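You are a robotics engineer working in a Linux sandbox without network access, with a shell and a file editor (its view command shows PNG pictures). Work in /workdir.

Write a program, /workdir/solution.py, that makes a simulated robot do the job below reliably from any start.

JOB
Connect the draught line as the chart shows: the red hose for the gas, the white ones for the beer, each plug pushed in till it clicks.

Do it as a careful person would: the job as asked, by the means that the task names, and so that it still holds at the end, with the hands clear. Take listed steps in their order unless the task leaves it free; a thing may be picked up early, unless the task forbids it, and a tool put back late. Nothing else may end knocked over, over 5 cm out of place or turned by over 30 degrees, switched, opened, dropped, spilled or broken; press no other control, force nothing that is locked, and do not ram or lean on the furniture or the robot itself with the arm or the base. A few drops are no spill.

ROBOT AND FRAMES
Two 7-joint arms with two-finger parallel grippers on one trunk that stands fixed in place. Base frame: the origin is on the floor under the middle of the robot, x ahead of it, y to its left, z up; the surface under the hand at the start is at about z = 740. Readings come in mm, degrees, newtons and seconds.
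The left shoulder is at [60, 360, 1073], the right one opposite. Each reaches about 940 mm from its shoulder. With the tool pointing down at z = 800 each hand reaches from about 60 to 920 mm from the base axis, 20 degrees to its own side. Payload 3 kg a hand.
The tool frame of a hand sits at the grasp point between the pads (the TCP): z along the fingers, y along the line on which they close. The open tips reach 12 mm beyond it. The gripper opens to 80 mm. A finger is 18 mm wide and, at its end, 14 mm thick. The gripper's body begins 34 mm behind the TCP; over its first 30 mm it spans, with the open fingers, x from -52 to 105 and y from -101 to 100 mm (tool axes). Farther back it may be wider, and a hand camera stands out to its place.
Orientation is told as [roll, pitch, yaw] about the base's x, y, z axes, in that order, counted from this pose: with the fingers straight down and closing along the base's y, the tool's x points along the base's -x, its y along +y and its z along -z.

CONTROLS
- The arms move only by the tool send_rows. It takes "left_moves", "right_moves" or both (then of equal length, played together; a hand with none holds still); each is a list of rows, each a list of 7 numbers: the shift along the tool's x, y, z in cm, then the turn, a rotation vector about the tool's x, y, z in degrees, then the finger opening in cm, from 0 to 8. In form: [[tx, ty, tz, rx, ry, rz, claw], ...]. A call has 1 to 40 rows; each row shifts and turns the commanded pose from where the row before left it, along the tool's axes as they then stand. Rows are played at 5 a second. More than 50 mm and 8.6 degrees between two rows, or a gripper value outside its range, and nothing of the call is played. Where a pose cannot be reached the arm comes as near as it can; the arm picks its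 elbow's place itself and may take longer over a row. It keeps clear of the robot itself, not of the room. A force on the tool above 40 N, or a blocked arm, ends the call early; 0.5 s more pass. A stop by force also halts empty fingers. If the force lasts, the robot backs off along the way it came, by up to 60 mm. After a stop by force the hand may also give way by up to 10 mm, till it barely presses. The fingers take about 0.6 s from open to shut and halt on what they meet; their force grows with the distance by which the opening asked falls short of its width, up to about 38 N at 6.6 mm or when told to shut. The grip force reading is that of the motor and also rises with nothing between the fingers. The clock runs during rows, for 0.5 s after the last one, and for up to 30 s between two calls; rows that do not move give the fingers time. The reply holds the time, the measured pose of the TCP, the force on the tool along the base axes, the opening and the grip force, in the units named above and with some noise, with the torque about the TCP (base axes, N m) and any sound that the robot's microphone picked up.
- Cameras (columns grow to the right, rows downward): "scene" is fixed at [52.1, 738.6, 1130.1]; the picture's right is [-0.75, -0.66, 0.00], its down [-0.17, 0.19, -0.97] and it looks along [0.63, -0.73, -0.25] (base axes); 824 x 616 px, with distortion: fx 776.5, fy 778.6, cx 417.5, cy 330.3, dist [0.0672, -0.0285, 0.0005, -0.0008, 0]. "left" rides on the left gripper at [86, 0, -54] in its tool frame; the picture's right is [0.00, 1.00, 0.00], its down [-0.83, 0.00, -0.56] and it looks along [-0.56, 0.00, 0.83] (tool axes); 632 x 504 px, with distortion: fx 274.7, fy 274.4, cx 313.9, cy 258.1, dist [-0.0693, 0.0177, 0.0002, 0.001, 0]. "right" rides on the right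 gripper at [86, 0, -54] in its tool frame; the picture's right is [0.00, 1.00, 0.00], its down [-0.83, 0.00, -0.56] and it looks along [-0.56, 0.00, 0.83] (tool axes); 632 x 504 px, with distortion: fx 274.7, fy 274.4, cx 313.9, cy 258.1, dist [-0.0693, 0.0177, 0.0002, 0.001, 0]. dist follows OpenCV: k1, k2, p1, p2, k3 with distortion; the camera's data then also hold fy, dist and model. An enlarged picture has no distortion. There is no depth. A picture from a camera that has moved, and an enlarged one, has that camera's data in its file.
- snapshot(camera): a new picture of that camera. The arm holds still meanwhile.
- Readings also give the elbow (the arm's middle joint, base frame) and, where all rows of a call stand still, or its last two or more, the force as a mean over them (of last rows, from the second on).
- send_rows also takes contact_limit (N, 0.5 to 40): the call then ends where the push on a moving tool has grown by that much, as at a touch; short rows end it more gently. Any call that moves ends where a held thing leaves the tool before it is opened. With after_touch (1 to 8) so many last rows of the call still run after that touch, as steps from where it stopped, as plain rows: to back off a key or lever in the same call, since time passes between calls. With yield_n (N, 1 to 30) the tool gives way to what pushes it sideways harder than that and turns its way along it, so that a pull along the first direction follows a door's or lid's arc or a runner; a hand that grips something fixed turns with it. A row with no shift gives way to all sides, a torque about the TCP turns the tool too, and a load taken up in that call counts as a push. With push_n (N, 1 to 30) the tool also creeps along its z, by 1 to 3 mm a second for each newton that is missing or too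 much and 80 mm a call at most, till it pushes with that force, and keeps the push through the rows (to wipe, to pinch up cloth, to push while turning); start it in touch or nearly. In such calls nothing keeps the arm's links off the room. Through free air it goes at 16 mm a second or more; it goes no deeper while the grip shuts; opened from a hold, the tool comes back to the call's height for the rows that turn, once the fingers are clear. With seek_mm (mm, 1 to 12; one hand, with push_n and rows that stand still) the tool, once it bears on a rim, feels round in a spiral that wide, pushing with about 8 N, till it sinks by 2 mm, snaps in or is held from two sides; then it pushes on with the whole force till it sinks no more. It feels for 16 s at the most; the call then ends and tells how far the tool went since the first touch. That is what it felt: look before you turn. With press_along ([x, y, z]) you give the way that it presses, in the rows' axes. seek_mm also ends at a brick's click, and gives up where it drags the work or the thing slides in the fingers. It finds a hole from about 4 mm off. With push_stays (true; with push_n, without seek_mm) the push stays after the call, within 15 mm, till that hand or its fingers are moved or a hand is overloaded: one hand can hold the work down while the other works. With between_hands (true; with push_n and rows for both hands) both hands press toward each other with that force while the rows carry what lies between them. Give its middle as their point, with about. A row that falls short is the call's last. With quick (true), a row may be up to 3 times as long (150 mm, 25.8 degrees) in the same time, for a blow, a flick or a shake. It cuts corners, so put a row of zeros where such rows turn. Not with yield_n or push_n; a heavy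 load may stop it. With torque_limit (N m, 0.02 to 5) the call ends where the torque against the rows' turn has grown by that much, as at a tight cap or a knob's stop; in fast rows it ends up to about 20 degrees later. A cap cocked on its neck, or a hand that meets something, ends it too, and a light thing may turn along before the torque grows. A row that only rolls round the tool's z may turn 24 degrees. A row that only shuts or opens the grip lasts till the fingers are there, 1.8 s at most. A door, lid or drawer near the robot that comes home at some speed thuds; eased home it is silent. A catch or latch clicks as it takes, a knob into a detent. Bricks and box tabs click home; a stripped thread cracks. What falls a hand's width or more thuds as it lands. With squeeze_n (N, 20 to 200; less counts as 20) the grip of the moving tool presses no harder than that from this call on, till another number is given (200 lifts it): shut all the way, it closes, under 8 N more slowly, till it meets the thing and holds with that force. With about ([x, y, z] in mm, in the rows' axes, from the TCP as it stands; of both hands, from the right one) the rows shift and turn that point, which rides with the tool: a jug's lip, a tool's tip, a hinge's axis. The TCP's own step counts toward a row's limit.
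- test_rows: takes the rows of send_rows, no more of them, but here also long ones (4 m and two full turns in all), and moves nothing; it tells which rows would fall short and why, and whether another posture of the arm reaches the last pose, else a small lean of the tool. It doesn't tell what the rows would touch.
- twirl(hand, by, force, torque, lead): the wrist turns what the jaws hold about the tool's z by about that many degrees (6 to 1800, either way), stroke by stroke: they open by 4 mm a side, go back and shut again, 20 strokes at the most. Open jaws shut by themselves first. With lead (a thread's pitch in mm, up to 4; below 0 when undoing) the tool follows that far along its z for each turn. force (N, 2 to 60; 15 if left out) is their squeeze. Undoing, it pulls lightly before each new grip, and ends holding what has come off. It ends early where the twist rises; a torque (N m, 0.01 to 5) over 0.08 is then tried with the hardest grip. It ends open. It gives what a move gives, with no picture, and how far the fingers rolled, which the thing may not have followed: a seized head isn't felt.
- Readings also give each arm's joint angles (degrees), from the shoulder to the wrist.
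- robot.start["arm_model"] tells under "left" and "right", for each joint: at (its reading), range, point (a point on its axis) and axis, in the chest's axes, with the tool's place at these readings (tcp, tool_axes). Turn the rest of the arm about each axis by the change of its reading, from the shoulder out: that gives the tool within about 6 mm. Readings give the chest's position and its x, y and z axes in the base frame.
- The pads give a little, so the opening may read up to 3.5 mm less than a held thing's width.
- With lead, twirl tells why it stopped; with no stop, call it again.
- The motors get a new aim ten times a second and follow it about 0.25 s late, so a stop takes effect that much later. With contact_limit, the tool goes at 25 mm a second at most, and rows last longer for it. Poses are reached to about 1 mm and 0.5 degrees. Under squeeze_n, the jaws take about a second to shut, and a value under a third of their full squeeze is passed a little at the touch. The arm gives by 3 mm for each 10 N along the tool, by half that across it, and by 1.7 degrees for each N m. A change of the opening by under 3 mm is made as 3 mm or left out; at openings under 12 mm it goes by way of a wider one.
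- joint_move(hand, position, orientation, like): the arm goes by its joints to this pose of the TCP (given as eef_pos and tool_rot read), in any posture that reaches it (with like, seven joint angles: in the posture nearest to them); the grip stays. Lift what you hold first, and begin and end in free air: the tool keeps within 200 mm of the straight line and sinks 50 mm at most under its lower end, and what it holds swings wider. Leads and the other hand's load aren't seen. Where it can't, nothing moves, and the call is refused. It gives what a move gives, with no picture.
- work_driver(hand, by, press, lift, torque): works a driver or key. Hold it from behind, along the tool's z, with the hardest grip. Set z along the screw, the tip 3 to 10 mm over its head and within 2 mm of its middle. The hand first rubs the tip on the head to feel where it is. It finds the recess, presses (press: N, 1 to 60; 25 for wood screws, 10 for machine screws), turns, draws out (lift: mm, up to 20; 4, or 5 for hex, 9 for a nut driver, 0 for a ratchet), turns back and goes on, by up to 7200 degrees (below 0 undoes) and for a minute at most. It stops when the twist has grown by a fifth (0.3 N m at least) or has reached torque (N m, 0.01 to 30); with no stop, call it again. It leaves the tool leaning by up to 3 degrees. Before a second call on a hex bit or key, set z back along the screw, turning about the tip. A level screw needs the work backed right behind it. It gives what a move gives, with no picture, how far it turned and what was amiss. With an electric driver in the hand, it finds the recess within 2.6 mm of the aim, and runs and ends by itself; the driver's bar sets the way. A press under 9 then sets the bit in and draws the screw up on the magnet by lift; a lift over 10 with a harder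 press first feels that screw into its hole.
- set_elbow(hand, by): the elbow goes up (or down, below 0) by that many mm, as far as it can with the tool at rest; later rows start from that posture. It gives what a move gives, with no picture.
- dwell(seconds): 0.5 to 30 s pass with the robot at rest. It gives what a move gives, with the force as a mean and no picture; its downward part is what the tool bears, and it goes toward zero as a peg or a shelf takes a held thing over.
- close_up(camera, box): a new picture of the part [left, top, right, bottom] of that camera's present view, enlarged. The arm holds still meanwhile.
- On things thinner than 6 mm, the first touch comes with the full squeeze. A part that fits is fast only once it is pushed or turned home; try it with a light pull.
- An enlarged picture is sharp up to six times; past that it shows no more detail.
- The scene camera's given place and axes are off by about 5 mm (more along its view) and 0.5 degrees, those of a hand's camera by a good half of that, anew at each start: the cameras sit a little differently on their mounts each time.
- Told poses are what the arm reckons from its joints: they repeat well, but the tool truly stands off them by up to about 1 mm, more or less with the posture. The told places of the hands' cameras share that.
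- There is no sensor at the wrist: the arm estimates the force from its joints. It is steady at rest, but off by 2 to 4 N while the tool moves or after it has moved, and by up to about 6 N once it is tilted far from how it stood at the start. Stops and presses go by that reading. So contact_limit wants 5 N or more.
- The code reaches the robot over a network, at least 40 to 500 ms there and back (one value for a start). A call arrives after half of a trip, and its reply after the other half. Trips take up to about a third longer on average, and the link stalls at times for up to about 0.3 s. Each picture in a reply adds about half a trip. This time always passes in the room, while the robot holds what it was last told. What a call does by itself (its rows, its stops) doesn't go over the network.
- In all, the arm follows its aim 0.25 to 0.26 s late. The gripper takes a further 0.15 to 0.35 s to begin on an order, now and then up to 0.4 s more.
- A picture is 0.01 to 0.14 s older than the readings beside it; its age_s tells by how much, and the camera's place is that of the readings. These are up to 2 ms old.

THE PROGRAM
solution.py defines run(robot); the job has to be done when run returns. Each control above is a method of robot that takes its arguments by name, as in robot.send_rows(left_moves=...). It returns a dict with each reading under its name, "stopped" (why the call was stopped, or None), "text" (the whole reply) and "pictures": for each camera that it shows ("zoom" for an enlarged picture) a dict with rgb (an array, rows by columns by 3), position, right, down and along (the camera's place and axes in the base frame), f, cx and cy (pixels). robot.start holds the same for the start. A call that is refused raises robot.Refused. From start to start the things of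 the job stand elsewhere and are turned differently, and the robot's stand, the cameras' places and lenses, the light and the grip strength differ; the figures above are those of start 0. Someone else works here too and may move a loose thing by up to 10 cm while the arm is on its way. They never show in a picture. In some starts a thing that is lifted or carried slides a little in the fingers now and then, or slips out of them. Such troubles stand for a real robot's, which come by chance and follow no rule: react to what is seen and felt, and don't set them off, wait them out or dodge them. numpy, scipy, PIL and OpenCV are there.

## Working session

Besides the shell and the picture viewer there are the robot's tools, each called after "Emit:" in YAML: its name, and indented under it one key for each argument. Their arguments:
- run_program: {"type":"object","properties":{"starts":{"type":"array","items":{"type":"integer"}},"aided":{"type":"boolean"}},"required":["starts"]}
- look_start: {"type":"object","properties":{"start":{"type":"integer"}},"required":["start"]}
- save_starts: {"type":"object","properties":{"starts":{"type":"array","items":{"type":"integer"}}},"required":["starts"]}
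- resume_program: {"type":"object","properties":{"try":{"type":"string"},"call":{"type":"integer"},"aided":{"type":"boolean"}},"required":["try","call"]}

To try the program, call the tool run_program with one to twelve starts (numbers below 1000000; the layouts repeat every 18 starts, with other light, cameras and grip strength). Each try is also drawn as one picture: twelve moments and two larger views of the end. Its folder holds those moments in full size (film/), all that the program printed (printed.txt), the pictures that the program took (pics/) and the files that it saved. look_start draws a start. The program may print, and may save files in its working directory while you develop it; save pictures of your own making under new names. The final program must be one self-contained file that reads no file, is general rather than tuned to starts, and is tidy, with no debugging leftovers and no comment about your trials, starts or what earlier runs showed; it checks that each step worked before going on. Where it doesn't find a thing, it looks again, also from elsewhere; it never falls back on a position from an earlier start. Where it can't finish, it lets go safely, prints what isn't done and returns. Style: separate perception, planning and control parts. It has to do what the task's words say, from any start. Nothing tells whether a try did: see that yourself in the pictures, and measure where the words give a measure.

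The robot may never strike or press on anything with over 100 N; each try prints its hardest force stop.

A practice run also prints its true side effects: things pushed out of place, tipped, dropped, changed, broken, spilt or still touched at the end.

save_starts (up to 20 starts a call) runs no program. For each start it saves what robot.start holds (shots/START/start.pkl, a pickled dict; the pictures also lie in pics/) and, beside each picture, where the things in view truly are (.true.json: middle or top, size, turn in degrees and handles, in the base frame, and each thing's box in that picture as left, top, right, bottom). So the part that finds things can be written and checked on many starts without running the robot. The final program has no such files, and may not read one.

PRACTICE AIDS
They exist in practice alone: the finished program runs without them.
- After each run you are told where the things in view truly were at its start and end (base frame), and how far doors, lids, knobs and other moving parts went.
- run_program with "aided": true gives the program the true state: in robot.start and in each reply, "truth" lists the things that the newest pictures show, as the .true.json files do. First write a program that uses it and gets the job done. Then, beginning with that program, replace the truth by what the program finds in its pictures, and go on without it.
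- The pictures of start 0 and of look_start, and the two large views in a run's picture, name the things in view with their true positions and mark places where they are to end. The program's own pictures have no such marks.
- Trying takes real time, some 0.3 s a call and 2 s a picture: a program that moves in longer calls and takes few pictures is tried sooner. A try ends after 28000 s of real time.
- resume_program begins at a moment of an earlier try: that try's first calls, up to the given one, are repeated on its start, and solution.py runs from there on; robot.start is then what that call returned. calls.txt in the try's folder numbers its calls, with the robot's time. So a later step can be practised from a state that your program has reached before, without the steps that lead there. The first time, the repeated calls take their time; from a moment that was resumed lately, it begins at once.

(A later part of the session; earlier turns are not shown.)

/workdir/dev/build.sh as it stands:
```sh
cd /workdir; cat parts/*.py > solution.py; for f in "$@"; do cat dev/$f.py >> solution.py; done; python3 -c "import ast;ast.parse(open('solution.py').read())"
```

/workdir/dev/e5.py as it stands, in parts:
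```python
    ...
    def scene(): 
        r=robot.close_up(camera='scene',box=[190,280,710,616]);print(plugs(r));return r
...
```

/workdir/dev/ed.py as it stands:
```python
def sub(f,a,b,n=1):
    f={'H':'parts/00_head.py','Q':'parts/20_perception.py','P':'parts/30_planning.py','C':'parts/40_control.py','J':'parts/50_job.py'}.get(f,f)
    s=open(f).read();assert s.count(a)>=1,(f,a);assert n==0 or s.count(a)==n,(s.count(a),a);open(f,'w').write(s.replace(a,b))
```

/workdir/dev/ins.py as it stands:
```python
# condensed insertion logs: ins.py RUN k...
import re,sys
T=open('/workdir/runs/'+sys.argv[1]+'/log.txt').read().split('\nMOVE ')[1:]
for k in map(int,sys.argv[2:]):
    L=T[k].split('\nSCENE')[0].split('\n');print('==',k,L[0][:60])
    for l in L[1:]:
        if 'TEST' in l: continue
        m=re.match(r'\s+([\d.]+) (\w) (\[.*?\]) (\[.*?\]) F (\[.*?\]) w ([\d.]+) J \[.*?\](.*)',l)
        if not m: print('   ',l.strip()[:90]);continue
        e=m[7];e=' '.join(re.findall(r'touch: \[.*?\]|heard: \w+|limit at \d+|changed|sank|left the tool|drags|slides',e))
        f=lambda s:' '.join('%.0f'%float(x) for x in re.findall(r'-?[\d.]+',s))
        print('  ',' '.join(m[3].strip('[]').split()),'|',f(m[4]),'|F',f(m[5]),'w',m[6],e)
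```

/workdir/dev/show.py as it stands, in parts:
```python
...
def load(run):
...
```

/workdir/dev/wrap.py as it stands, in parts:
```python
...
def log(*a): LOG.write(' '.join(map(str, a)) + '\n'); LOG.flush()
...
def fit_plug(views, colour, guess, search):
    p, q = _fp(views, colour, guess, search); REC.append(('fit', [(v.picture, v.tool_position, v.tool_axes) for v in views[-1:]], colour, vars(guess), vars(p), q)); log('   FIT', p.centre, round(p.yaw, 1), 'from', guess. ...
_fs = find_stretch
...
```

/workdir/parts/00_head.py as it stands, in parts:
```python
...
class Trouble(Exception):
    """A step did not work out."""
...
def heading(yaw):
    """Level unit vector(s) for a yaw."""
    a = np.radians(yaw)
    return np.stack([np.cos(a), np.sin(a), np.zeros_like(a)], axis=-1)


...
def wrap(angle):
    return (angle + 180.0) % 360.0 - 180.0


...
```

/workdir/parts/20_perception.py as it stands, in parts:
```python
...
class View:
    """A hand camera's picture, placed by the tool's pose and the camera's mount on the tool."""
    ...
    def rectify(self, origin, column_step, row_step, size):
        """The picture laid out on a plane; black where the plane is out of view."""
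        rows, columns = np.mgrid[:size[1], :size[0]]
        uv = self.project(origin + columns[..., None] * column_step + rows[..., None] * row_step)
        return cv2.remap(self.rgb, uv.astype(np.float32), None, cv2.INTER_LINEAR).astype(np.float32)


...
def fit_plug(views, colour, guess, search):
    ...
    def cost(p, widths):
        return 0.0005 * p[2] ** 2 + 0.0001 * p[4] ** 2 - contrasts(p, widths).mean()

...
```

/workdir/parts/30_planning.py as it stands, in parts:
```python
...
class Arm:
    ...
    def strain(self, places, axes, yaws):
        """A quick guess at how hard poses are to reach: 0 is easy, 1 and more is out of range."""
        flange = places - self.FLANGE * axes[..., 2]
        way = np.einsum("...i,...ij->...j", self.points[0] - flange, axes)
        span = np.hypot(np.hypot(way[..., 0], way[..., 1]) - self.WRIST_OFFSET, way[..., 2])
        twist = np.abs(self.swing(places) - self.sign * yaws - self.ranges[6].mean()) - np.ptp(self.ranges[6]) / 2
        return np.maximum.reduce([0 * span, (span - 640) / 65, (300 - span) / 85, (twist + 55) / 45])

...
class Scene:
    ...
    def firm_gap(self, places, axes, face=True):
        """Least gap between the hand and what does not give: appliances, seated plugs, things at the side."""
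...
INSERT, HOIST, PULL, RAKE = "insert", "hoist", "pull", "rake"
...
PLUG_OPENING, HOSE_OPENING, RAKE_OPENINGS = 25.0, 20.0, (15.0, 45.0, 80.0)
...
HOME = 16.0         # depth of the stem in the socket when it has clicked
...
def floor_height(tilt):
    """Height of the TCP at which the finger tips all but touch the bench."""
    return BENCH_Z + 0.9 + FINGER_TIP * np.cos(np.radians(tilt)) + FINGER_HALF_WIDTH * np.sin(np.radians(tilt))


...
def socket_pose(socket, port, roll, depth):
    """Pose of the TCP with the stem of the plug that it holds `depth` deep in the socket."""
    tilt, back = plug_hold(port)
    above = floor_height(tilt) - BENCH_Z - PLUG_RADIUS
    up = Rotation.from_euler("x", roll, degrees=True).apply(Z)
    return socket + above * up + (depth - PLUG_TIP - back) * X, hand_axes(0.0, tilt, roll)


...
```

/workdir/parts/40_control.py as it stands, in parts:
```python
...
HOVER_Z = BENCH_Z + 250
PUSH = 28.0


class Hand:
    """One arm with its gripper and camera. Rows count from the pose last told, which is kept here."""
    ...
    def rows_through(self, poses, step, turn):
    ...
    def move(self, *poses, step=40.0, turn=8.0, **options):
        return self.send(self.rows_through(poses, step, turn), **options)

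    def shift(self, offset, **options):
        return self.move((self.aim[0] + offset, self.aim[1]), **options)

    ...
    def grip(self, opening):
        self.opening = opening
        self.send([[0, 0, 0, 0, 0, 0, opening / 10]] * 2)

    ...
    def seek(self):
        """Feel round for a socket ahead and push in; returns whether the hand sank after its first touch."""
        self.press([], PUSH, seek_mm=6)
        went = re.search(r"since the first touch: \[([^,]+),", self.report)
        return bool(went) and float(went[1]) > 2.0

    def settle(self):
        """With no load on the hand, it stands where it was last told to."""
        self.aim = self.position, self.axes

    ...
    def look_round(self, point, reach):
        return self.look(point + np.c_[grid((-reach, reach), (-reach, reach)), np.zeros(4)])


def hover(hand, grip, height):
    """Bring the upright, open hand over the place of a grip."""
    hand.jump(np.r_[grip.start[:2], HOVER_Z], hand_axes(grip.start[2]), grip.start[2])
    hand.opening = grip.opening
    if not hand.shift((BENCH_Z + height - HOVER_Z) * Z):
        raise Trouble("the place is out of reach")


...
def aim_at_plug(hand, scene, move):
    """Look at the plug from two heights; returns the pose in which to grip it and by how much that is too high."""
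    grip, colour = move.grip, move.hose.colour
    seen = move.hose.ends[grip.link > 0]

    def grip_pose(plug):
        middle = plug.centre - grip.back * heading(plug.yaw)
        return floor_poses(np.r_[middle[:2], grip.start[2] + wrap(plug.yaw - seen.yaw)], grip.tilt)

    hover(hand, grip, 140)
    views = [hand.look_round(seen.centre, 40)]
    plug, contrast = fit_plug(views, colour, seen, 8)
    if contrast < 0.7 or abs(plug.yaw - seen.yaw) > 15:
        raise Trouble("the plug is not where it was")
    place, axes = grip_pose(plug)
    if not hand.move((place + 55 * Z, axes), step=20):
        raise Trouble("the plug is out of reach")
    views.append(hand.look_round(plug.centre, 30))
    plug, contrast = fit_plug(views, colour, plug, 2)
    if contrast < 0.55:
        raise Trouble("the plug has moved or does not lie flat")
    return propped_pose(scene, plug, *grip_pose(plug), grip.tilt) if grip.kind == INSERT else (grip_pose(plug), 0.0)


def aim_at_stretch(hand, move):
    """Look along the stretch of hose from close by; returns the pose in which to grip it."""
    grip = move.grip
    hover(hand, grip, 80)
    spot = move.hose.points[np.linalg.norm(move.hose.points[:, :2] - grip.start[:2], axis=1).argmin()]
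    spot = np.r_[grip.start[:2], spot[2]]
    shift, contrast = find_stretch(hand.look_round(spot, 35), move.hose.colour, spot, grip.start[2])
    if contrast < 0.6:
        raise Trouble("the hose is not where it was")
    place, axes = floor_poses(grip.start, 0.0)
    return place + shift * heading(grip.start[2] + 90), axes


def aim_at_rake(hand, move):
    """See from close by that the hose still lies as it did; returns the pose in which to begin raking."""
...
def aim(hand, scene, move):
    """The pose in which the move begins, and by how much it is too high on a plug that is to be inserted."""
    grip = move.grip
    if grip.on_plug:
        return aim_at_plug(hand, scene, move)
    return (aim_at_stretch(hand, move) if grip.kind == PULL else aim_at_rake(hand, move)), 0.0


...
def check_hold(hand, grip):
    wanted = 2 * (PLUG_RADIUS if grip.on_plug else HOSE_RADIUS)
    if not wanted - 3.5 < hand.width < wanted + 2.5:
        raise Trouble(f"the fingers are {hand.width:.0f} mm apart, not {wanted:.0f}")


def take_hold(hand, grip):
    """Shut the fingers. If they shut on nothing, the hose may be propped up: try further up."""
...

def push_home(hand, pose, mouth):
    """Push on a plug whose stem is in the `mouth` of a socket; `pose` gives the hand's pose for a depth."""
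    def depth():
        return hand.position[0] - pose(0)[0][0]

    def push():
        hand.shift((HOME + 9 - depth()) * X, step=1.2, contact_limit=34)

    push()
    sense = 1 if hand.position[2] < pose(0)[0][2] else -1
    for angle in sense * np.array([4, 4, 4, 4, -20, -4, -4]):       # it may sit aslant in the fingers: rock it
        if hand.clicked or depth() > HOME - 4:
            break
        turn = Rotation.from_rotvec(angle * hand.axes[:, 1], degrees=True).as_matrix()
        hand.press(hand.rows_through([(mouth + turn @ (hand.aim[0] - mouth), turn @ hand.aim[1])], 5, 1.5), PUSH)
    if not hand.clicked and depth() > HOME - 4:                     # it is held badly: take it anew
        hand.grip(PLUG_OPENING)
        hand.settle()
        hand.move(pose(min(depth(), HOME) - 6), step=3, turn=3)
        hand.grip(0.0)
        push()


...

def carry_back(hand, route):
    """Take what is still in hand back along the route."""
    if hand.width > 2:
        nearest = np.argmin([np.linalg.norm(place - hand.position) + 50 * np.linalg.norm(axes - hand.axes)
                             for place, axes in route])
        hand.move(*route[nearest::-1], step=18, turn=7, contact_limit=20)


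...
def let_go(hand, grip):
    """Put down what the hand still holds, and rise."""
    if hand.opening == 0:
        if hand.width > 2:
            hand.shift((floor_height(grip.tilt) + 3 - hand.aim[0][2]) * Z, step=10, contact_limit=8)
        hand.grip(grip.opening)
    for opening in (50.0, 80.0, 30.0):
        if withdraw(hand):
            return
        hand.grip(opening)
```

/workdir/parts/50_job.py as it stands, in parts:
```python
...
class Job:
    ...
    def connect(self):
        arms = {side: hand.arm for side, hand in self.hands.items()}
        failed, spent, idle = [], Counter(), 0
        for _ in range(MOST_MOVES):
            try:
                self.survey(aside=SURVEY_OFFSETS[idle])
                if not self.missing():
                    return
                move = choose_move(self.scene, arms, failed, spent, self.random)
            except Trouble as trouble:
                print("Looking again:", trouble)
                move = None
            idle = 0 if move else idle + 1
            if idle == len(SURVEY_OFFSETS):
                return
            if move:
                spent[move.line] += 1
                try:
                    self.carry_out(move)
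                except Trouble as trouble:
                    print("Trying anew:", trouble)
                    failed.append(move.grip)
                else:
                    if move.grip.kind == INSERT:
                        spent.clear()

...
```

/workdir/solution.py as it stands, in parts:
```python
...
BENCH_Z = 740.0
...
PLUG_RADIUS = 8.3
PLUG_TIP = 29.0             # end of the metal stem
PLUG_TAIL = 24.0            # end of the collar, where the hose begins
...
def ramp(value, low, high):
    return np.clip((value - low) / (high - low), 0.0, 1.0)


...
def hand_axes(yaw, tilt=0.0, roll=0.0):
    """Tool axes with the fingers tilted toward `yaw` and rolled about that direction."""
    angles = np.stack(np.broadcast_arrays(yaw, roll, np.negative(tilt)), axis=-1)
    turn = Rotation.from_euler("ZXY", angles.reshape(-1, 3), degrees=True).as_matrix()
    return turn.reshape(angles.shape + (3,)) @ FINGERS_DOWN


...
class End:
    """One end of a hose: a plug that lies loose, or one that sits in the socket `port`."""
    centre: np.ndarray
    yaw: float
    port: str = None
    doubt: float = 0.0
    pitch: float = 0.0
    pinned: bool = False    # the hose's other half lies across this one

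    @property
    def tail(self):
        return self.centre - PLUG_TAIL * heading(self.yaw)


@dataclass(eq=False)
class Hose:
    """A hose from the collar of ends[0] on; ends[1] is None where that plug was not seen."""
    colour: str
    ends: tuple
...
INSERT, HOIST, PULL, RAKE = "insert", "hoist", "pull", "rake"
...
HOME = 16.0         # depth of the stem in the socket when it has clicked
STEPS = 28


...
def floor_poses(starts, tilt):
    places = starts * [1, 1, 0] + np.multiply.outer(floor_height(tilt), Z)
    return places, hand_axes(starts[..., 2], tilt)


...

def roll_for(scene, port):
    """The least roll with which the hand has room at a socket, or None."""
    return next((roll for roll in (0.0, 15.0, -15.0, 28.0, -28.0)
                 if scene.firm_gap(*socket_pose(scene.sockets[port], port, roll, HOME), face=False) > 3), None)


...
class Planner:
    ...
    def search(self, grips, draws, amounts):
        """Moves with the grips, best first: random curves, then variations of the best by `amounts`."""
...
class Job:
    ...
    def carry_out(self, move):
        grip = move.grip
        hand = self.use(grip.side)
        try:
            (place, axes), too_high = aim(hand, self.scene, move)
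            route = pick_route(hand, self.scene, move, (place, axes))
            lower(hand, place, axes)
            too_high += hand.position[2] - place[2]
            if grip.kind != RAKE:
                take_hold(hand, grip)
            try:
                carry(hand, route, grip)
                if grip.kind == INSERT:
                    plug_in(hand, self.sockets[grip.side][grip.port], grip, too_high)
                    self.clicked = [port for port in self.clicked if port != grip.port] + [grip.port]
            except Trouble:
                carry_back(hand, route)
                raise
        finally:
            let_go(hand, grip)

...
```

Emit:
run_program:
  starts: [48]
  aided: true

```text
start 48: the program ran to its end; ended at 1072 s after 509 calls; force stops 6, the hardest at 40 N; side effects: none; picture: runs/025_start48/film.png
truly, at the start (base frame, mm): red hose middle [613.0, 337.0, 744.0]; hose plug middle [614.0, 202.0, 748.0], turned 18.0 degrees; hose plug middle [668.0, 214.0, 748.0], turned 17.0 degrees; white hose middle [567.0, 252.0, 744.0]; hose plug middle [538.0, 136.0, 748.0], turned -19.0 degrees; hose plug middle [590.0, 115.0, 748.0], turned 0.0 degrees; white hose middle [629.0, -99.0, 744.0]; hose plug middle [640.0, 35.0, 748.0], turned -13.0 degrees; hose plug middle [693.0, 19.0, 748.0], turned -13.0 degrees; white hose middle [499.0, -82.0, 744.0]; hose plug middle [476.0, 50.0, 748.0], turned 2.0 degrees; hose plug middle [532.0, 48.0, 748.0], turned 1.0 degrees; notched divider middle [565.0, 445.0, 780.0], turned 0.0 degrees; stubby bottle middle [697.0, 457.0, 824.0], turned -15.0 degrees; thumb nut middle [512.0, 530.0, 747.0], turned -90.0 degrees; locking peg middle [567.0, 546.0, 749.0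], turned -90.0 degrees
truly, at the end (base frame, mm): red hose middle [601.0, 301.0, 769.0]; hose plug middle [730.0, 249.0, 792.0], turned 101.0 degrees; hose plug middle [729.0, 350.0, 792.0], turned -90.0 degrees; white hose middle [621.0, 54.0, 775.0]; hose plug middle [729.0, -76.0, 792.0], turned -97.0 degrees; hose plug middle [729.0, 201.0, 792.0], turned 92.0 degrees; white hose middle [614.0, -98.0, 768.0]; hose plug middle [728.0, 23.0, 792.0], turned -59.0 degrees; hose plug middle [729.0, -220.0, 792.0], turned -19.0 degrees; white hose middle [610.0, -18.0, 768.0]; hose plug middle [729.0, 87.0, 792.0], turned -77.0 degrees; hose plug middle [729.0, -124.0, 792.0], turned -38.0 degrees; notched divider middle [565.0, 445.0, 780.0], turned 0.0 degrees; thumb nut middle [512.0, 530.0, 747.0], turned -90.0 degrees; thumb nut middle [512.0, 585.0, 747.0], turned -90.0 degrees
Not done: KEG BEER to FILTER IN
hI!II!I!pIIIhhII!IhhII cpu 88
```

```bash
cd /workdir && grep -E "MOVE|PRINT" runs/025_start48/log.txt | sed "s/PRINT//; s/{'centre'://; s/'tilt'://; s/Trying anew://" | awk '/^MOVE/{printf "\n%d %s %s %s %s", n++, $2,$4,$5,$6; next}{printf " |%s", $0}' | cut -c1-250; echo; python3 dev/ins.py 025_start48 1 3 4 | cut -c1-110 | awk '/^==/{n=0} {n++; if (n==1 || n>12 && n<32) print}'
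```

```text
0 hoist right None link
1 insert right TAP IN | inject -9 0 fit pitch -0.1 dz -0.0  [669.0, -89.0, 748.0],  90} | held  [711.0, -220.0, 794.0],  99} |  the plug does not click
2 insert right TAP IN | inject -6 0 fit pitch 0.1 dz 0.2  [665.0, -90.0, 748.0],  90} | held  [711.0, -220.0, 792.0],  96}
3 insert right COOLER OUT | inject 7 0 fit pitch -0.9 dz 0.3  [631.0, -46.0, 748.0],  90} |  the fingers met something
4 insert left COOLER OUT | inject -14 0 fit pitch -0.8 dz -0.1  [631.0, -46.0, 748.0],  90} | held  [712.0, 23.0, 795.0],  104} | held  [711.0, 23.0, 790.0],  112} |  the plug does not click
5 pull right None link
6 insert right COOLER OUT | inject 0 0 fit pitch 1.5 dz 1.3  [662.0, -62.0, 750.0],  94} | held  [709.0, 23.0, 792.0],  95}
7 insert right FILTER OUT | inject 0 5 fit pitch -0.6 dz -0.3  [532.0, 37.0, 748.0],  90} | held  [704.0, -123.0, 791.0],  90}
8 insert right COOLER IN | inject 0 0 fit pitch 0.2 dz 0.2  [515.0, 44.0, 748.0],  90} | held  [709.0, 88.0, 791.0],  90}
9 hoist left None link
10 hoist left None link
11 insert left CO2 OUT | inject -4 0 fit pitch -0.5 dz -0.3  [606.0, 317.0, 748.0],  90} | held  [710.0, 350.0, 792.0],  94}
12 insert left KEG GAS | inject 9 0 fit pitch 0.2 dz 1.1  [673.0, 217.0, 749.0],  90} | held  [709.0, 249.0, 790.0],  82} | held  [708.0, 249.0, 785.0],  97} |  the plug does not click
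13 insert left KEG GAS | inject -11 0 fit pitch 0.4 dz 0.6  [667.0, 218.0, 749.0],  90} | held  [712.0, 249.0, 793.0],  101}
14 hoist right None link
15 hoist left None link
16 insert left FILTER IN | inject 0 0 fit pitch 1.7 dz -0.3  [561.0, 68.0, 748.0],  90} | held  [709.0, -76.0, 791.0],  91}
17 insert left KEG BEER | inject 0 0 fit pitch -1.0 dz 0.9  [589.0, 88.0, 749.0],  91} | held  [709.0, 201.0, 792.0],  92} | Not done: KEG BEER to FILTER IN

== 1 insert white right TAP IN link 21 [661.5 -95.8  28. ] cost 7
   684.7 -220.4 800. | -0 -25 0 |F -2 -0 -1 w 15.7 
   701.7 -220.2 800.5 | -0 -25 0 |F -1 -1 -1 w 15.7 
    PRINT held {'centre': [711.0, -220.0, 794.0], 'tilt': 99}
   709.9 -220. 796.3 | -0 -24 0 |F -5 -1 1 w 15.8 touch: [5.8, 0.3, -3.5] sank
   711. -220.2 795.2 | -0 -23 0 |F -3 -1 0 w 15.8 changed
   712.5 -219.9 796.8 | -0 -20 -0 |F -27 -3 2 w 15.8 
   715. -219.8 798.4 | -0 -18 -0 |F -4 1 -1 w 15.8 limit at 40
   714.9 -219.7 798.5 | -0 -18 -0 |F -30 -2 -0 w 15.8 
   708.1 -219.4 801. | -0 -13 -0 |F -30 -2 -0 w 15.8 
   715.7 -220. 797. | -0 -28 -0 |F -7 -2 2 w 15.8 limit at 40
   715.9 -220. 796.8 | -0 -31 -0 |F -28 -4 10 w 16.0 
   716. -220. 796.1 | -0 -36 -0 |F -29 -5 12 w 16.0 
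   715.9 -220. 796.2 | -0 -36 -0 |F 2 -2 6 w 16.0 
   715.7 -220.1 797.1 | -0 -37 -1 |F -2 -1 -0 w 16.0 changed
   661.2 -95.6 816.3 | 0 -25 28 |F -1 0 -2 w 16.0 
   661.1 -95.4 758.8 | 0 -25 28 |F -2 -1 -1 w 16.0 
   660.8 -95.9 758.6 | -0 -25 28 |F -2 1 -0 w 25.0 
   661.3 -96. 824.5 | -0 -25 28 |F -0 -1 -1 w 25.0 
   661.5 -95.7 989.2 | -0 -25 28 |F -1 0 -1 w 79.8 
== 3 insert white right COOLER OUT link 21 [619.5 -60.4  50.5] co
   620.8 -60.6 768.3 | 0 -37 49 |F -3 -0 -2 w 49.9 
   619.6 -61. 825.4 | 0 -37 49 |F -3 -0 -4 w 49.9 
   619.3 -60.2 990. | 0 -37 49 |F -3 -1 -4 w 80.0 
    PRINT Trying anew: the fingers met something
   600.1 64.6 1098.6 | -0 8 0 |F -0 -0 0 w 80.0 
== 4 insert white left COOLER OUT link 21 [620.6 -58.3  50.5] cos
   655.9 23.2 816.4 | 0 -30 0 |F 0 -1 -1 w 15.8 
   676.9 23.4 799.4 | 0 -30 -0 |F 0 -1 0 w 15.8 
   694.5 23.2 799. | 0 -30 -0 |F -0 -1 0 w 15.8 
    PRINT held {'centre': [712.0, 23.0, 795.0], 'tilt': 104}
   697.6 27.7 801.5 | 0 -30 0 |F -7 1 -4 w 15.8 touch: [1.4, 5.3, 2.5]
   690.3 27.8 803. | -0 -30 0 |F 2 -0 -1 w 15.8 
   681. 28.2 803.3 | -0 -30 0 |F 2 -0 -0 w 15.8 
   694.1 22.6 791.4 | -0 -30 0 |F 1 1 -1 w 15.8 
    PRINT held {'centre': [711.0, 23.0, 790.0], 'tilt': 112}
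   700. 30.8 793. | 0 -30 -0 |F -6 -1 -4 w 15.8 touch: [2.2, 8.0, 1.6]
   717.1 30.1 790.3 | 0 -31 -0 |F -22 2 -6 w 16.0 
   716.8 30.2 790.8 | -0 -30 0 |F 1 0 -2 w 25.4 
   716.1 23.5 803.6 | 0 -30 -0 |F -0 1 -2 w 25.3 
   715.8 23.4 803.4 | 0 -30 0 |F 0 0 -1 w 16.0 
   716.7 22.7 802.4 | -0 -30 0 |F -16 2 -2 w 16.2 
   712.2 23.8 803.7 | 0 -30 -0 |F 2 -1 -1 w 16.2 
   677.3 24.1 803.9 | 0 -30 -0 |F 1 -1 -1 w 16.2 
   620.1 -59. 816.3 | 0 -30 50 |F 2 0 -0 w 16.2 
   620.3 -59.3 760.1 | 0 -30 50 |F 2 0 2 w 16.2 
```

```bash
cd /workdir && export OMP_NUM_THREADS=1 && python3 - <<'E'
exec(open('/workdir/dev/ed.py').read())
a=open('parts/40_control.py').read()
i,j=a.index('def push_home('),a.index('def carry_back(')
new='''def push_home(hand, pose):
    """Push on a plug whose stem is in a socket till it clicks; `pose` gives the hand's pose for a depth."""
    def depth():
        return hand.position[0] - pose(0)[0][0]

    def push():
        hand.shift((HOME + 9 - depth()) * X, step=1.2, contact_limit=34)

    place, axes = pose(0)
    up = np.cross(X, axes[:, 1])
    offset = (hand.position - place) @ up
    if abs(offset) < 2.5:
        push()
    for beyond in (0, 2, 5):        # aslant in the fingers: it straightens as the hand comes in line with the socket
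        if not hand.clicked and depth() < HOME - 2:
            hand.press(hand.rows_through([(pose(depth())[0] - np.copysign(beyond, offset) * up, axes)], 0.8, 1.0), PUSH)
    if not hand.clicked and depth() > HOME - 4:
        push()
    if not hand.clicked and depth() > HOME - 2:     # slid back in the fingers: take it anew
        hand.grip(PLUG_OPENING)
        hand.settle()
        hand.move(pose(HOME - 7), step=3, turn=3)
        hand.grip(0.0)
        push()


def plug_in(hand, socket, grip, too_high):
    """Push the plug in hand into the socket till it clicks; the hand holds it `too_high` by so much."""
    def pose(depth):
        place, axes = socket_pose(socket, grip.port, grip.roll, depth)
        return place + too_high * Z, axes

    hand.clicked = False
    hand.move(pose(-20), step=15, contact_limit=20)
    hand.move(pose(-3), step=10, contact_limit=8)
    check_hold(hand, grip)
    if hand.seek() and not hand.clicked:
        push_home(hand, pose)
    if not hand.clicked:
        hand.shift(-10 * X, step=3)
        hand.shift((pose(-20)[0][0] - hand.aim[0][0]) * X, step=10, contact_limit=20)
        hand.settle()
        raise Trouble("the plug does not click")
    hand.shift(4 * X, step=1.0, contact_limit=15)       # all the way home
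    hand.grip(PLUG_OPENING)
    hand.shift(-50 * hand.axes[:, 2], step=15)


'''
open('parts/40_control.py','w').write(a[:i]+new+a[j:])
sub('C','''            hand.shift((floor_height(grip.tilt) + 3 - hand.aim[0][2]) * Z, step=10, contact_limit=8)
''','''            hand.shift(min(floor_height(grip.tilt) + SET_DOWN - hand.aim[0][2], 0.0) * Z, step=10, contact_limit=8)
''')
sub('C','''PUSH = 28.0
''','''PUSH = 28.0
SET_DOWN = 3.0
''')
sub('C','''    place, axes = grip_pose(plug)
    if not hand.move((place + 55 * Z, axes), step=20):
''','''    place, axes = grip_pose(plug)
    if grip.kind == INSERT:         # seen from one side it shows whether it lies flat
        above = hand.aim
        beside = max((above[0] + side * 100 * above[1][:, 1] for side in (-1, 1)),
                     key=lambda spot: min(scene.firm_gap(spot, above[1]), 20) - hand.arm.strain(spot, above[1], grip.start[2]))
        if scene.firm_gap(beside, above[1]) > 5 and hand.move((beside, above[1])):
            views.append(hand.look_round(plug.centre, 35))
        hand.move(above)
    if not hand.move((place + 55 * Z, axes), step=20):
''')
sub('Q','0.0005 * p[2] ** 2 + 0.0001 * p[4] ** 2','0.0002 * p[2] ** 2 + 0.00003 * p[4] ** 2')
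sub('dev/wrap.py','for v in views[-1:]], colour','for v in views], colour')
E
cat > dev/e11.py <<'E'

ERR = [(-9, 0), (-22, 0), (0, 0), (0, 0), (-10, 0), (8, 0), (-25, 0), (0, 0), (0, 0), (-11, 0), (0, 0), (0, 6), (0, 0), (-8, 0)] + [(0, 0)] * 30
_pp = propped_pose
def propped_pose(scene, plug, place, axes, tilt):
    (place, axes), th = _pp(scene, plug, place, axes, tilt)
    dp, db = ERR.pop(0); log('PRINT inject', dp, db, 'fit pitch %.1f dz %.1f' % (plug.pitch, plug.centre[2] - 748.3), truth(plug.centre))
    turn = Rotation.from_rotvec(-dp * heading(plug.yaw + 90), degrees=True).as_matrix()
    return (place + (1.0 if dp > 0 else 0.6) * Z + db * heading(plug.yaw), turn @ axes), th
R = []
def truth(p):
    T = [t for s in ('left', 'right', 'scene') for t in R[0].snapshot(camera=s).get('truth', []) if t['name'] == 'hose plug']
    T = sorted(T, key=lambda t: np.linalg.norm(np.array(t['centre']) - p))
    return {k: v for k, v in T[0].items() if k in ('centre', 'tilt')} if T else None
_seek = Hand.seek
def seek(self):
    log('PRINT held', truth(self.position)); r = _seek(self); log('PRINT after', truth(self.position)); return r
Hand.seek = seek
_press = Hand.press
def press(self, rows, *a, **k):
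    _press(self, rows, *a, **k)
    if rows: log('PRINT lined', truth(self.position))
Hand.press = press
_run2 = run
def run(robot):
    R.append(robot); _run2(robot)
MOST_MOVES = 20
E
sh dev/build.sh wrap e11
```

```text
(no output)
```

Emit:
run_program:
  starts: [48]
  aided: true

```text
start 48: the program ran to its end; ended at 1135 s after 622 calls; force stops 2, the hardest at 40 N; side effects: none; picture: runs/026_start48/film.png
truly, at the start (base frame, mm): red hose middle [613.0, 337.0, 744.0]; hose plug middle [614.0, 202.0, 748.0], turned 18.0 degrees; hose plug middle [668.0, 214.0, 748.0], turned 17.0 degrees; white hose middle [567.0, 252.0, 744.0]; hose plug middle [538.0, 136.0, 748.0], turned -19.0 degrees; hose plug middle [590.0, 115.0, 748.0], turned 0.0 degrees; white hose middle [629.0, -99.0, 744.0]; hose plug middle [640.0, 35.0, 748.0], turned -13.0 degrees; hose plug middle [693.0, 19.0, 748.0], turned -13.0 degrees; white hose middle [499.0, -82.0, 744.0]; hose plug middle [476.0, 50.0, 748.0], turned 2.0 degrees; hose plug middle [532.0, 48.0, 748.0], turned 1.0 degrees; notched divider middle [565.0, 445.0, 780.0], turned 0.0 degrees; stubby bottle middle [697.0, 457.0, 824.0], turned -15.0 degrees; thumb nut middle [512.0, 530.0, 747.0], turned -90.0 degrees; locking peg middle [567.0, 546.0, 749.0], turned -90.0 degrees
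truly, at the end (base frame, mm): red hose middle [601.0, 301.0, 771.0]; hose plug middle [729.0, 249.0, 792.0], turned -91.0 degrees; hose plug middle [729.0, 350.0, 792.0], turned -90.0 degrees; white hose middle [620.0, 54.0, 775.0]; hose plug middle [728.0, -76.0, 792.0], turned -98.0 degrees; hose plug middle [729.0, 201.0, 792.0], turned 94.0 degrees; white hose middle [615.0, -97.0, 768.0]; hose plug middle [729.0, 23.0, 792.0], turned -86.0 degrees; hose plug middle [729.0, -220.0, 792.0], turned 28.0 degrees; white hose middle [610.0, -18.0, 769.0]; hose plug middle [729.0, 87.0, 791.0], turned -73.0 degrees; hose plug middle [729.0, -124.0, 792.0], turned -12.0 degrees; notched divider middle [565.0, 445.0, 780.0], turned 0.0 degrees; thumb nut middle [512.0, 530.0, 747.0], turned -90.0 degrees; thumb nut middle [512.0, 585.0, 747.0], turned -90.0 degrees
Not done: KEG BEER to FILTER IN
hII!III!I!pI!IhhII!pIhIrI cpu 92
```

```bash
cd /workdir && grep -E "MOVE|PRINT" runs/026_start48/log.txt | sed "s/PRINT//; s/{'centre'://; s/'tilt'://; s/Trying anew://; s/\.0//g" | awk '/^MOVE/{printf "\n%d %s %s %s %s", n++, $2,$4,$5,$6; next}{printf " |%s", $0}' | cut -c1-330; echo; python3 dev/ins.py 026_start48 1 6 | cut -c1-110 | awk '/^==/{n=0} {n++; if (n==1 || n>15 && n<36) print}'
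```

```text
0 hoist right None link
1 insert right TAP IN | inject -9 0 fit pitch 1.3 dz -0.5  [678, -85, 748],  90} | held  [710, -220, 793],  99} | after  [719, -220, 788],  99} | lined  [719, -220, 788],  99} | lined  [720, -220, 789],  98} | lined  [729, -220, 793],  89}
2 insert right COOLER OUT | inject -22 0 fit pitch 0.9 dz -0.6  [635, -27, 748],  90} | held  [711, 22, 797],  112} | after  [714, 30, 800],  112} |  the plug does not click
3 insert left COOLER OUT | inject 0 0 fit pitch 1.2 dz -0.2  [638, -24, 749],  90} | held  [710, 23, 792],  90} | after  [729, 23, 792],  90}
4 insert right FILTER OUT | inject 0 0 fit pitch 0.2 dz -0.3  [531, 36, 748],  90} | held  [710, -125, 790],  90} | after  [729, -124, 792],  90}
5 insert right COOLER IN | inject -10 0 fit pitch 0.5 dz -0.1  [499, 37, 749],  90} | held  [711, 87, 794],  100} | after  [715, 91, 792],  113} | lined  [715, 91, 793],  113} | lined  [715, 88, 800],  114} | lined  [715, 87, 802],  114} |  the plug does not click
6 insert right COOLER IN | inject 8 0 fit pitch -0.4 dz 0.2  [499, 40, 749],  90} |  the fingers met something
7 pull left None link
8 insert right COOLER IN | inject -25 0 fit pitch 0.6 dz 0.1  [537, 43, 749],  90} | held  [712, 87, 797],  116} | after  [718, 84, 797],  130} | lined  [729, 88, 801],  162} |  the plug does not click
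9 insert right COOLER IN | inject 0 0 fit pitch 6 dz 2  [545, 45, 751],  96} | held  [710, 86, 792],  94} | after  [729, 87, 791],  91}
10 hoist left None link
11 hoist left None link
12 insert left CO2 OUT | inject 0 0 fit pitch -0.2 dz -0  [589, 318, 748],  90} | held  [710, 350, 792],  90} | after  [729, 350, 792],  90}
13 insert left KEG GAS | inject -11 0 fit pitch -0 dz 0.4  [672, 214, 749],  90} | held  [711, 248, 794],  101} | after  [715, 254, 795],  114} |  the plug does not click
14 pull left None link
15 insert left KEG GAS | inject 0 0 fit pitch 3.2 dz 1  [645, 204, 750],  93} | held  [709, 249, 792],  93} | after  [729, 249, 792],  91}
16 hoist left None link
17 insert left FILTER IN | inject 0 6 fit pitch 0 dz -0.4  [494, 66, 748],  90} | held  [703, -76, 791],  90} | after  [728, -76, 792],  90}
18 rake left None link
19 insert left KEG BEER | inject 0 0 fit pitch 3.4 dz 1.2  [556, 82, 750],  94} | held  [709, 202, 791],  94} | after  [729, 201, 792],  91} | Not done: KEG BEER to FILTER IN

== 1 insert white right TAP IN link 0 [670.  -91.7  26. ] cost 7.
   700.8 -220.1 798.9 | 0 -25 0 |F -0 1 -1 w 15.8 
    PRINT held {'centre': [710.0, -220.0, 793.0], 'tilt': 99}
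   709.5 -220.3 795. | 0 -24 0 |F -3 1 -1 w 15.7 touch: [5.1, -0.1, -3.9] sank
    PRINT after {'centre': [719.0, -220.0, 788.0], 'tilt': 99}
   710. -220.3 795.2 | -0 -24 0 |F -28 0 -1 w 15.7 
    PRINT lined {'centre': [719.0, -220.0, 788.0], 'tilt': 99}
   710.4 -220.3 795.9 | -0 -24 0 |F -28 -0 -8 w 15.8 
    PRINT lined {'centre': [720.0, -220.0, 789.0], 'tilt': 98}
   720.9 -220.2 801.1 | 0 -25 0 |F -28 0 -16 w 15.8 heard: snap
    PRINT lined {'centre': [729.0, -220.0, 793.0], 'tilt': 89}
   721.8 -220.2 801.3 | 0 -25 0 |F -37 -1 -13 w 15.8 
   721.7 -220.2 801.3 | 0 -25 0 |F -1 -0 -1 w 24.6 
   713.5 -220.2 857.4 | 0 -27 -0 |F -1 -1 -1 w 24.6 
   712.8 -220.9 990.3 | 0 -27 -0 |F -1 -1 -1 w 79.5 
   599.5 64.3 1098.4 | -0 8 0 |F -0 1 1 w 79.5 
== 6 insert white right COOLER IN link 21 [499.9  22.4  93.5] cos
```

```bash
cd /workdir && grep -h "first touch" runs/026_start48/log.txt runs/025_start48/log.txt runs/024_start48/log.txt | sed -E 's/.*first touch: //; s/stopped in row [0-9]+ \([a-z ]+\)://; s/; the commanded.*//; s/stops so far: [0-9]+, the hardest at [0-9]+ N//' | grep -v snap | sort -t'[' -k2 -n | cut -c1-150
```

```text
[0.0, 2.7, -3.8] 
[0.0, 6.1, 0.5] 
[0.0, 6.3, 2.2]
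[0.1, -0.9, 6.3] 
[0.2, -1.9, 5.9] 
[0.2, 1.5, 6.4] 
[0.2, 6.4, 1.3] 
[0.4, 1.0, -3.4]   the force on the tool passed its limit at 40 N (the readings are from after the stop)
[0.6, 6.2, 1.0] 
[0.7, 4.5, 4.4] 
[0.9, 4.4, -4.5] 
[1.0, 5.9, 0.6] 
[1.2, 2.6, -5.2] 
[1.4, 5.3, 2.5] 
[1.8, -1.2, -1.8]   it sank and bears again, or is held from two sides
[1.8, 4.3, 5.2] 
[2.1, 4.0, -4.6]
[2.2, 4.1, -3.7] 
[2.2, 8.0, 1.6] 
[2.3, 5.8, -0.4] 
[2.7, 0.8, -9.3] 
[2.8, -5.2, -1.2] 
[4.5, -1.2, 2.1] 
[4.6, 0.2, -2.2] 
[4.7, 2.0, -1.7]   it sank and bears again, or is held from two sides
[4.8, -3.1, -2.8]
[5.0, -0.3, -2.2]   it sank and bears again, or is held from two sides
[5.1, -0.1, -3.9]  it sank and bears again, or is held from two sides
[5.2, 1.0, 4.4]   it sank and bears again, or is held from two sides
[5.3, -0.6, -1.1]  it sank and bears again, or is held from two sides
[5.3, -0.7, 4.1]   it sank and bears again, or is held from two sides
[5.3, 1.6, -1.5] 
[5.4, -1.2, 6.4]   it sank and bears again, or is held from two sides
[5.4, -1.3, 6.4]   it sank and bears again, or is held from two sides
[5.6, -0.6, -5.3]   it sank and bears again, or is held from two sides
[5.8, 0.3, -3.5]  it sank and bears again, or is held from two sides
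[6.0, -0.3, 6.2]   it sank and bears again, or is held from two sides
[6.1, -0.6, -1.8]   it sank and bears again, or is held from two sides
[6.4, 0.7, -5.0]   it sank and bears again, or is held from two sides
[6.4, 2.2, 3.8]   it sank and bears again, or is held from two sides
[7.1, -0.6, 4.5]   it sank and bears again, or is held from two sides
[7.4, -0.3, 0.3]   it sank and bears again, or is held from two sides
[8.4, 0.5, 1.7]   it sank and bears again, or is held from two sides
[9.2, 0.0, -0.3]   it sank and bears again, or is held from two sides
[13.4, -0.3, 0.5]   the force on the tool passed its limit at 40 N (the readings are from after the stop)
```

```bash
cd /workdir && export OMP_NUM_THREADS=1 && python3 - <<'E'
exec(open('/workdir/dev/ed.py').read())
sub('C','''        """Feel round for a socket ahead and push in; returns whether the hand sank after its first touch."""
        self.press([], PUSH, seek_mm=6)
        went = re.search(r"since the first touch: \\[([^,]+),", self.report)
        return bool(went) and float(went[1]) > 2.0
''','''        """Feel round for a socket ahead and push in; returns whether it was found."""
        self.press([], PUSH, seek_mm=6)
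        told = re.search(r"since the first touch: \\[(.*?)\\]", self.report)
        went = np.array(told[1].split(","), float) if told else np.zeros(3)
        return (went[0] > 3.5 or "bears again" in self.report) and abs(went @ self.axes[:, 1]) < 3.5
''')
a=open('parts/40_control.py').read()
i,j=a.index('def propped_pose('),a.index('def aim_at_stretch(')
new='''def look_from_beside(hand, scene, point, yaw):
    """Views of a point from one side of the hand's place: one, or none if there is no room."""
    above, axes = hand.aim
    beside = max((above + side * axes[:, 1] for side in (-100, 100)),
                 key=lambda place: min(scene.firm_gap(place, axes), 20) - hand.arm.strain(place, axes, yaw))
    views = [hand.look_round(point, 35)] if scene.firm_gap(beside, axes) > 5 and hand.move((beside, axes)) else []
    hand.move((above, axes))
    return views


def aim_at_plug(hand, scene, move):
    """Look at the plug from several places; returns the pose in which to grip it and the plug as seen."""
    grip, colour = move.grip, move.hose.colour
    seen = move.hose.ends[grip.link > 0]
    hover(hand, grip, 140)
    views = [hand.look_round(seen.centre, 40)]
    plug, contrast = fit_plug(views, colour, seen, 8)
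    if contrast < 0.7 or abs(plug.yaw - seen.yaw) > 15:
        raise Trouble("the plug is not where it was")
    if grip.kind == INSERT:
        views += look_from_beside(hand, scene, plug.centre, grip.start[2])
    place, axes = hold_pose(scene, grip, plug)
    if not hand.move((place + 55 * Z, axes), step=20):
        raise Trouble("the plug is out of reach")
    views.append(hand.look_round(plug.centre, 30))
    plug, contrast = fit_plug(views, colour, plug, 2)
    if contrast < 0.55:
        raise Trouble("the plug has moved")
    return hold_pose(scene, grip, plug), plug


'''
open('parts/40_control.py','w').write(a[:i]+new+a[j:])
sub('P','''def roll_for(scene, port):''','''def hold_pose(scene, grip, plug):
    """Pose of the TCP on a plug. One that is to be inserted is held square, even if it is propped up."""
    yaw = plug.yaw + 180 * round((grip.start[2] - plug.yaw) / 180)
    place, axes = floor_poses(np.r_[(plug.centre - grip.back * heading(plug.yaw))[:2], yaw], grip.tilt)
    if grip.kind != INSERT:
        return place, axes
    pitch = np.clip(plug.pitch * ramp(abs(plug.pitch), 1.5, 3.5), -20, MOST_TILT - grip.tilt)
    flat = np.r_[plug.centre[:2], BENCH_Z + PLUG_RADIUS]
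    turn = Rotation.from_rotvec(-pitch * heading(plug.yaw + 90), degrees=True).as_matrix()
    square = flat + turn @ (place - flat) + np.clip(plug.centre[2] - flat[2] - 1, 0, 15) * Z
    square[2] = max(square[2], floor_height(grip.tilt + pitch))
    return (square, turn @ axes) if scene.firm_gap(square, turn @ axes) > 3 else (place, axes)


def roll_for(scene, port):''')
sub('P','''STEPS = 28
''','''MOST_TILT = 34.0    # beyond it the camera touches the bench before the fingers do
STEPS = 28
''')
sub('Q','''    @property
    def tail(self):
        return self.centre - PLUG_TAIL * heading(self.yaw)
''','''    @property
    def tail(self):
        return self.centre - PLUG_TAIL * heading(self.yaw)

    @property
    def tip(self):
        pitch = np.radians(self.pitch)
        return self.centre + PLUG_TIP * (np.cos(pitch) * heading(self.yaw) + np.sin(pitch) * Z)
''')
sub('C','''    """The pose in which the move begins, and by how much it is too high on a plug that is to be inserted."""''','''    """The pose in which the move begins, and the plug there, if any."""''')
sub('C','''aim_at_rake(hand, move)), 0.0''','''aim_at_rake(hand, move)), None''')
sub('C','''def plug_in(hand, socket, grip, too_high):
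    """Push the plug in hand into the socket till it clicks; the hand holds it `too_high` by so much."""
    def pose(depth):
        place, axes = socket_pose(socket, grip.port, grip.roll, depth)
        return place + too_high * Z, axes

''','''def plug_in(hand, socket, grip, tip):
    """Push the plug in hand into the socket till it clicks; `tip` is the end of its stem in the tool frame."""
    def pose(depth):
        axes = hand_axes(0.0, grip.tilt, grip.roll)
        return socket + depth * X - axes @ tip, axes

''')
sub('J','''            (place, axes), too_high = aim(hand, self.scene, move)''','''            (place, axes), plug = aim(hand, self.scene, move)''')
sub('J','''            too_high += hand.position[2] - place[2]
            if grip.kind != RAKE:
                take_hold(hand, grip)
''','''            if grip.kind != RAKE:
                take_hold(hand, grip)
            tip = plug and (plug.tip - hand.position) @ hand.axes * [1, 0, 1]
''')
sub('J','grip, too_high)','grip, tip)')
sub('C','''SET_DOWN = 3.0
''','')
sub('C','SET_DOWN','4')
sub('dev/wrap.py',"log('   FIT', p.centre, round(p.yaw, 1),","log('   FIT', p.centre, round(p.yaw, 1), 'pitch %.1f' % p.pitch,")
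E
sh dev/build.sh wrap; python3 -c "
import solution"; python3 dev/ins.py 026_start48 5 8 | cut -c1-110 | awk '/^==/{n=0} {n++; if (n==1 || n>24 && n<36) print}'
```

```text
== 5 insert white right COOLER IN link 21 [498.6  19.6  90. ] cos
    PRINT lined {'centre': [715.0, 87.0, 802.0], 'tilt': 114}
   699.9 82.5 808.3 | 0 -31 -1 |F -4 -0 1 w 15.8 
   676.8 82.9 808.1 | 0 -31 -1 |F -1 -0 -1 w 15.8 
   499.2 18.9 815.8 | -0 -30 90 |F -2 0 -1 w 15.8 
   498.8 19.6 759.3 | -0 -30 90 |F -2 0 -0 w 15.8 
   498.8 19.5 759.2 | -0 -30 90 |F -3 -1 -0 w 24.8 
   498.6 19.3 824.8 | -0 -30 90 |F -3 -0 -2 w 24.8 
   498.2 20. 990.3 | -0 -30 90 |F -2 -1 -2 w 79.5 
    PRINT Trying anew: the plug does not click
   599.2 65. 1098. | -0 8 0 |F -0 -0 0 w 79.5 
== 8 insert white right COOLER IN link 21 [537.4  27.5  86. ] cos
   714.6 86. 800.9 | -0 -28 0 |F -12 3 -5 w 25.0 
   714.2 85.7 801.3 | -0 -28 1 |F -12 5 -0 w 16.2 
   716.1 86.4 800.7 | 0 -30 0 |F -35 -4 -1 w 16.0 
   714.2 85.2 801.9 | -0 -28 0 |F -8 3 -0 w 16.0 
   679.5 83.2 803.8 | -0 -28 0 |F -1 -0 -1 w 16.0 
   537.6 27.1 816.3 | 0 -30 86 |F -4 -0 -1 w 16.0 
   537.7 27.2 760.6 | -0 -30 86 |F -2 2 0 w 16.0 
   537.8 27. 759.4 | 0 -30 86 |F -3 -0 -2 w 25.0 
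   537.8 26.6 825.1 | -0 -30 86 |F -3 0 -3 w 25.0 
   537.4 27. 990.6 | -0 -30 86 |F -3 -1 -2 w 80.0 
    PRINT Trying anew: the plug does not click
```

```bash
cd /workdir && export OMP_NUM_THREADS=1 && ls shots | tr '\n' ' ' | head -c 600; python3 - <<'E'
__name__='x';exec(open('/workdir/dev/show.py').read())
st,O=load('runs/021_start46')
ims=[]
for k in (0,2):
    o=O[k];v=View(*o['tiles'][0],o['raw']['mount'])
    im=v.rectify(np.array([480.,-290,745]),0.4*Y,0.4*X,(850,760))
    ims.append(np.clip(im[:,:,::-1],0,255).astype(np.uint8))
cv2.imwrite('view/m.png',np.hstack(ims))
E
```

```text
0 1 10 11 12 13 14 15 16 17 2 3 4 5 6 7 8 9 
```

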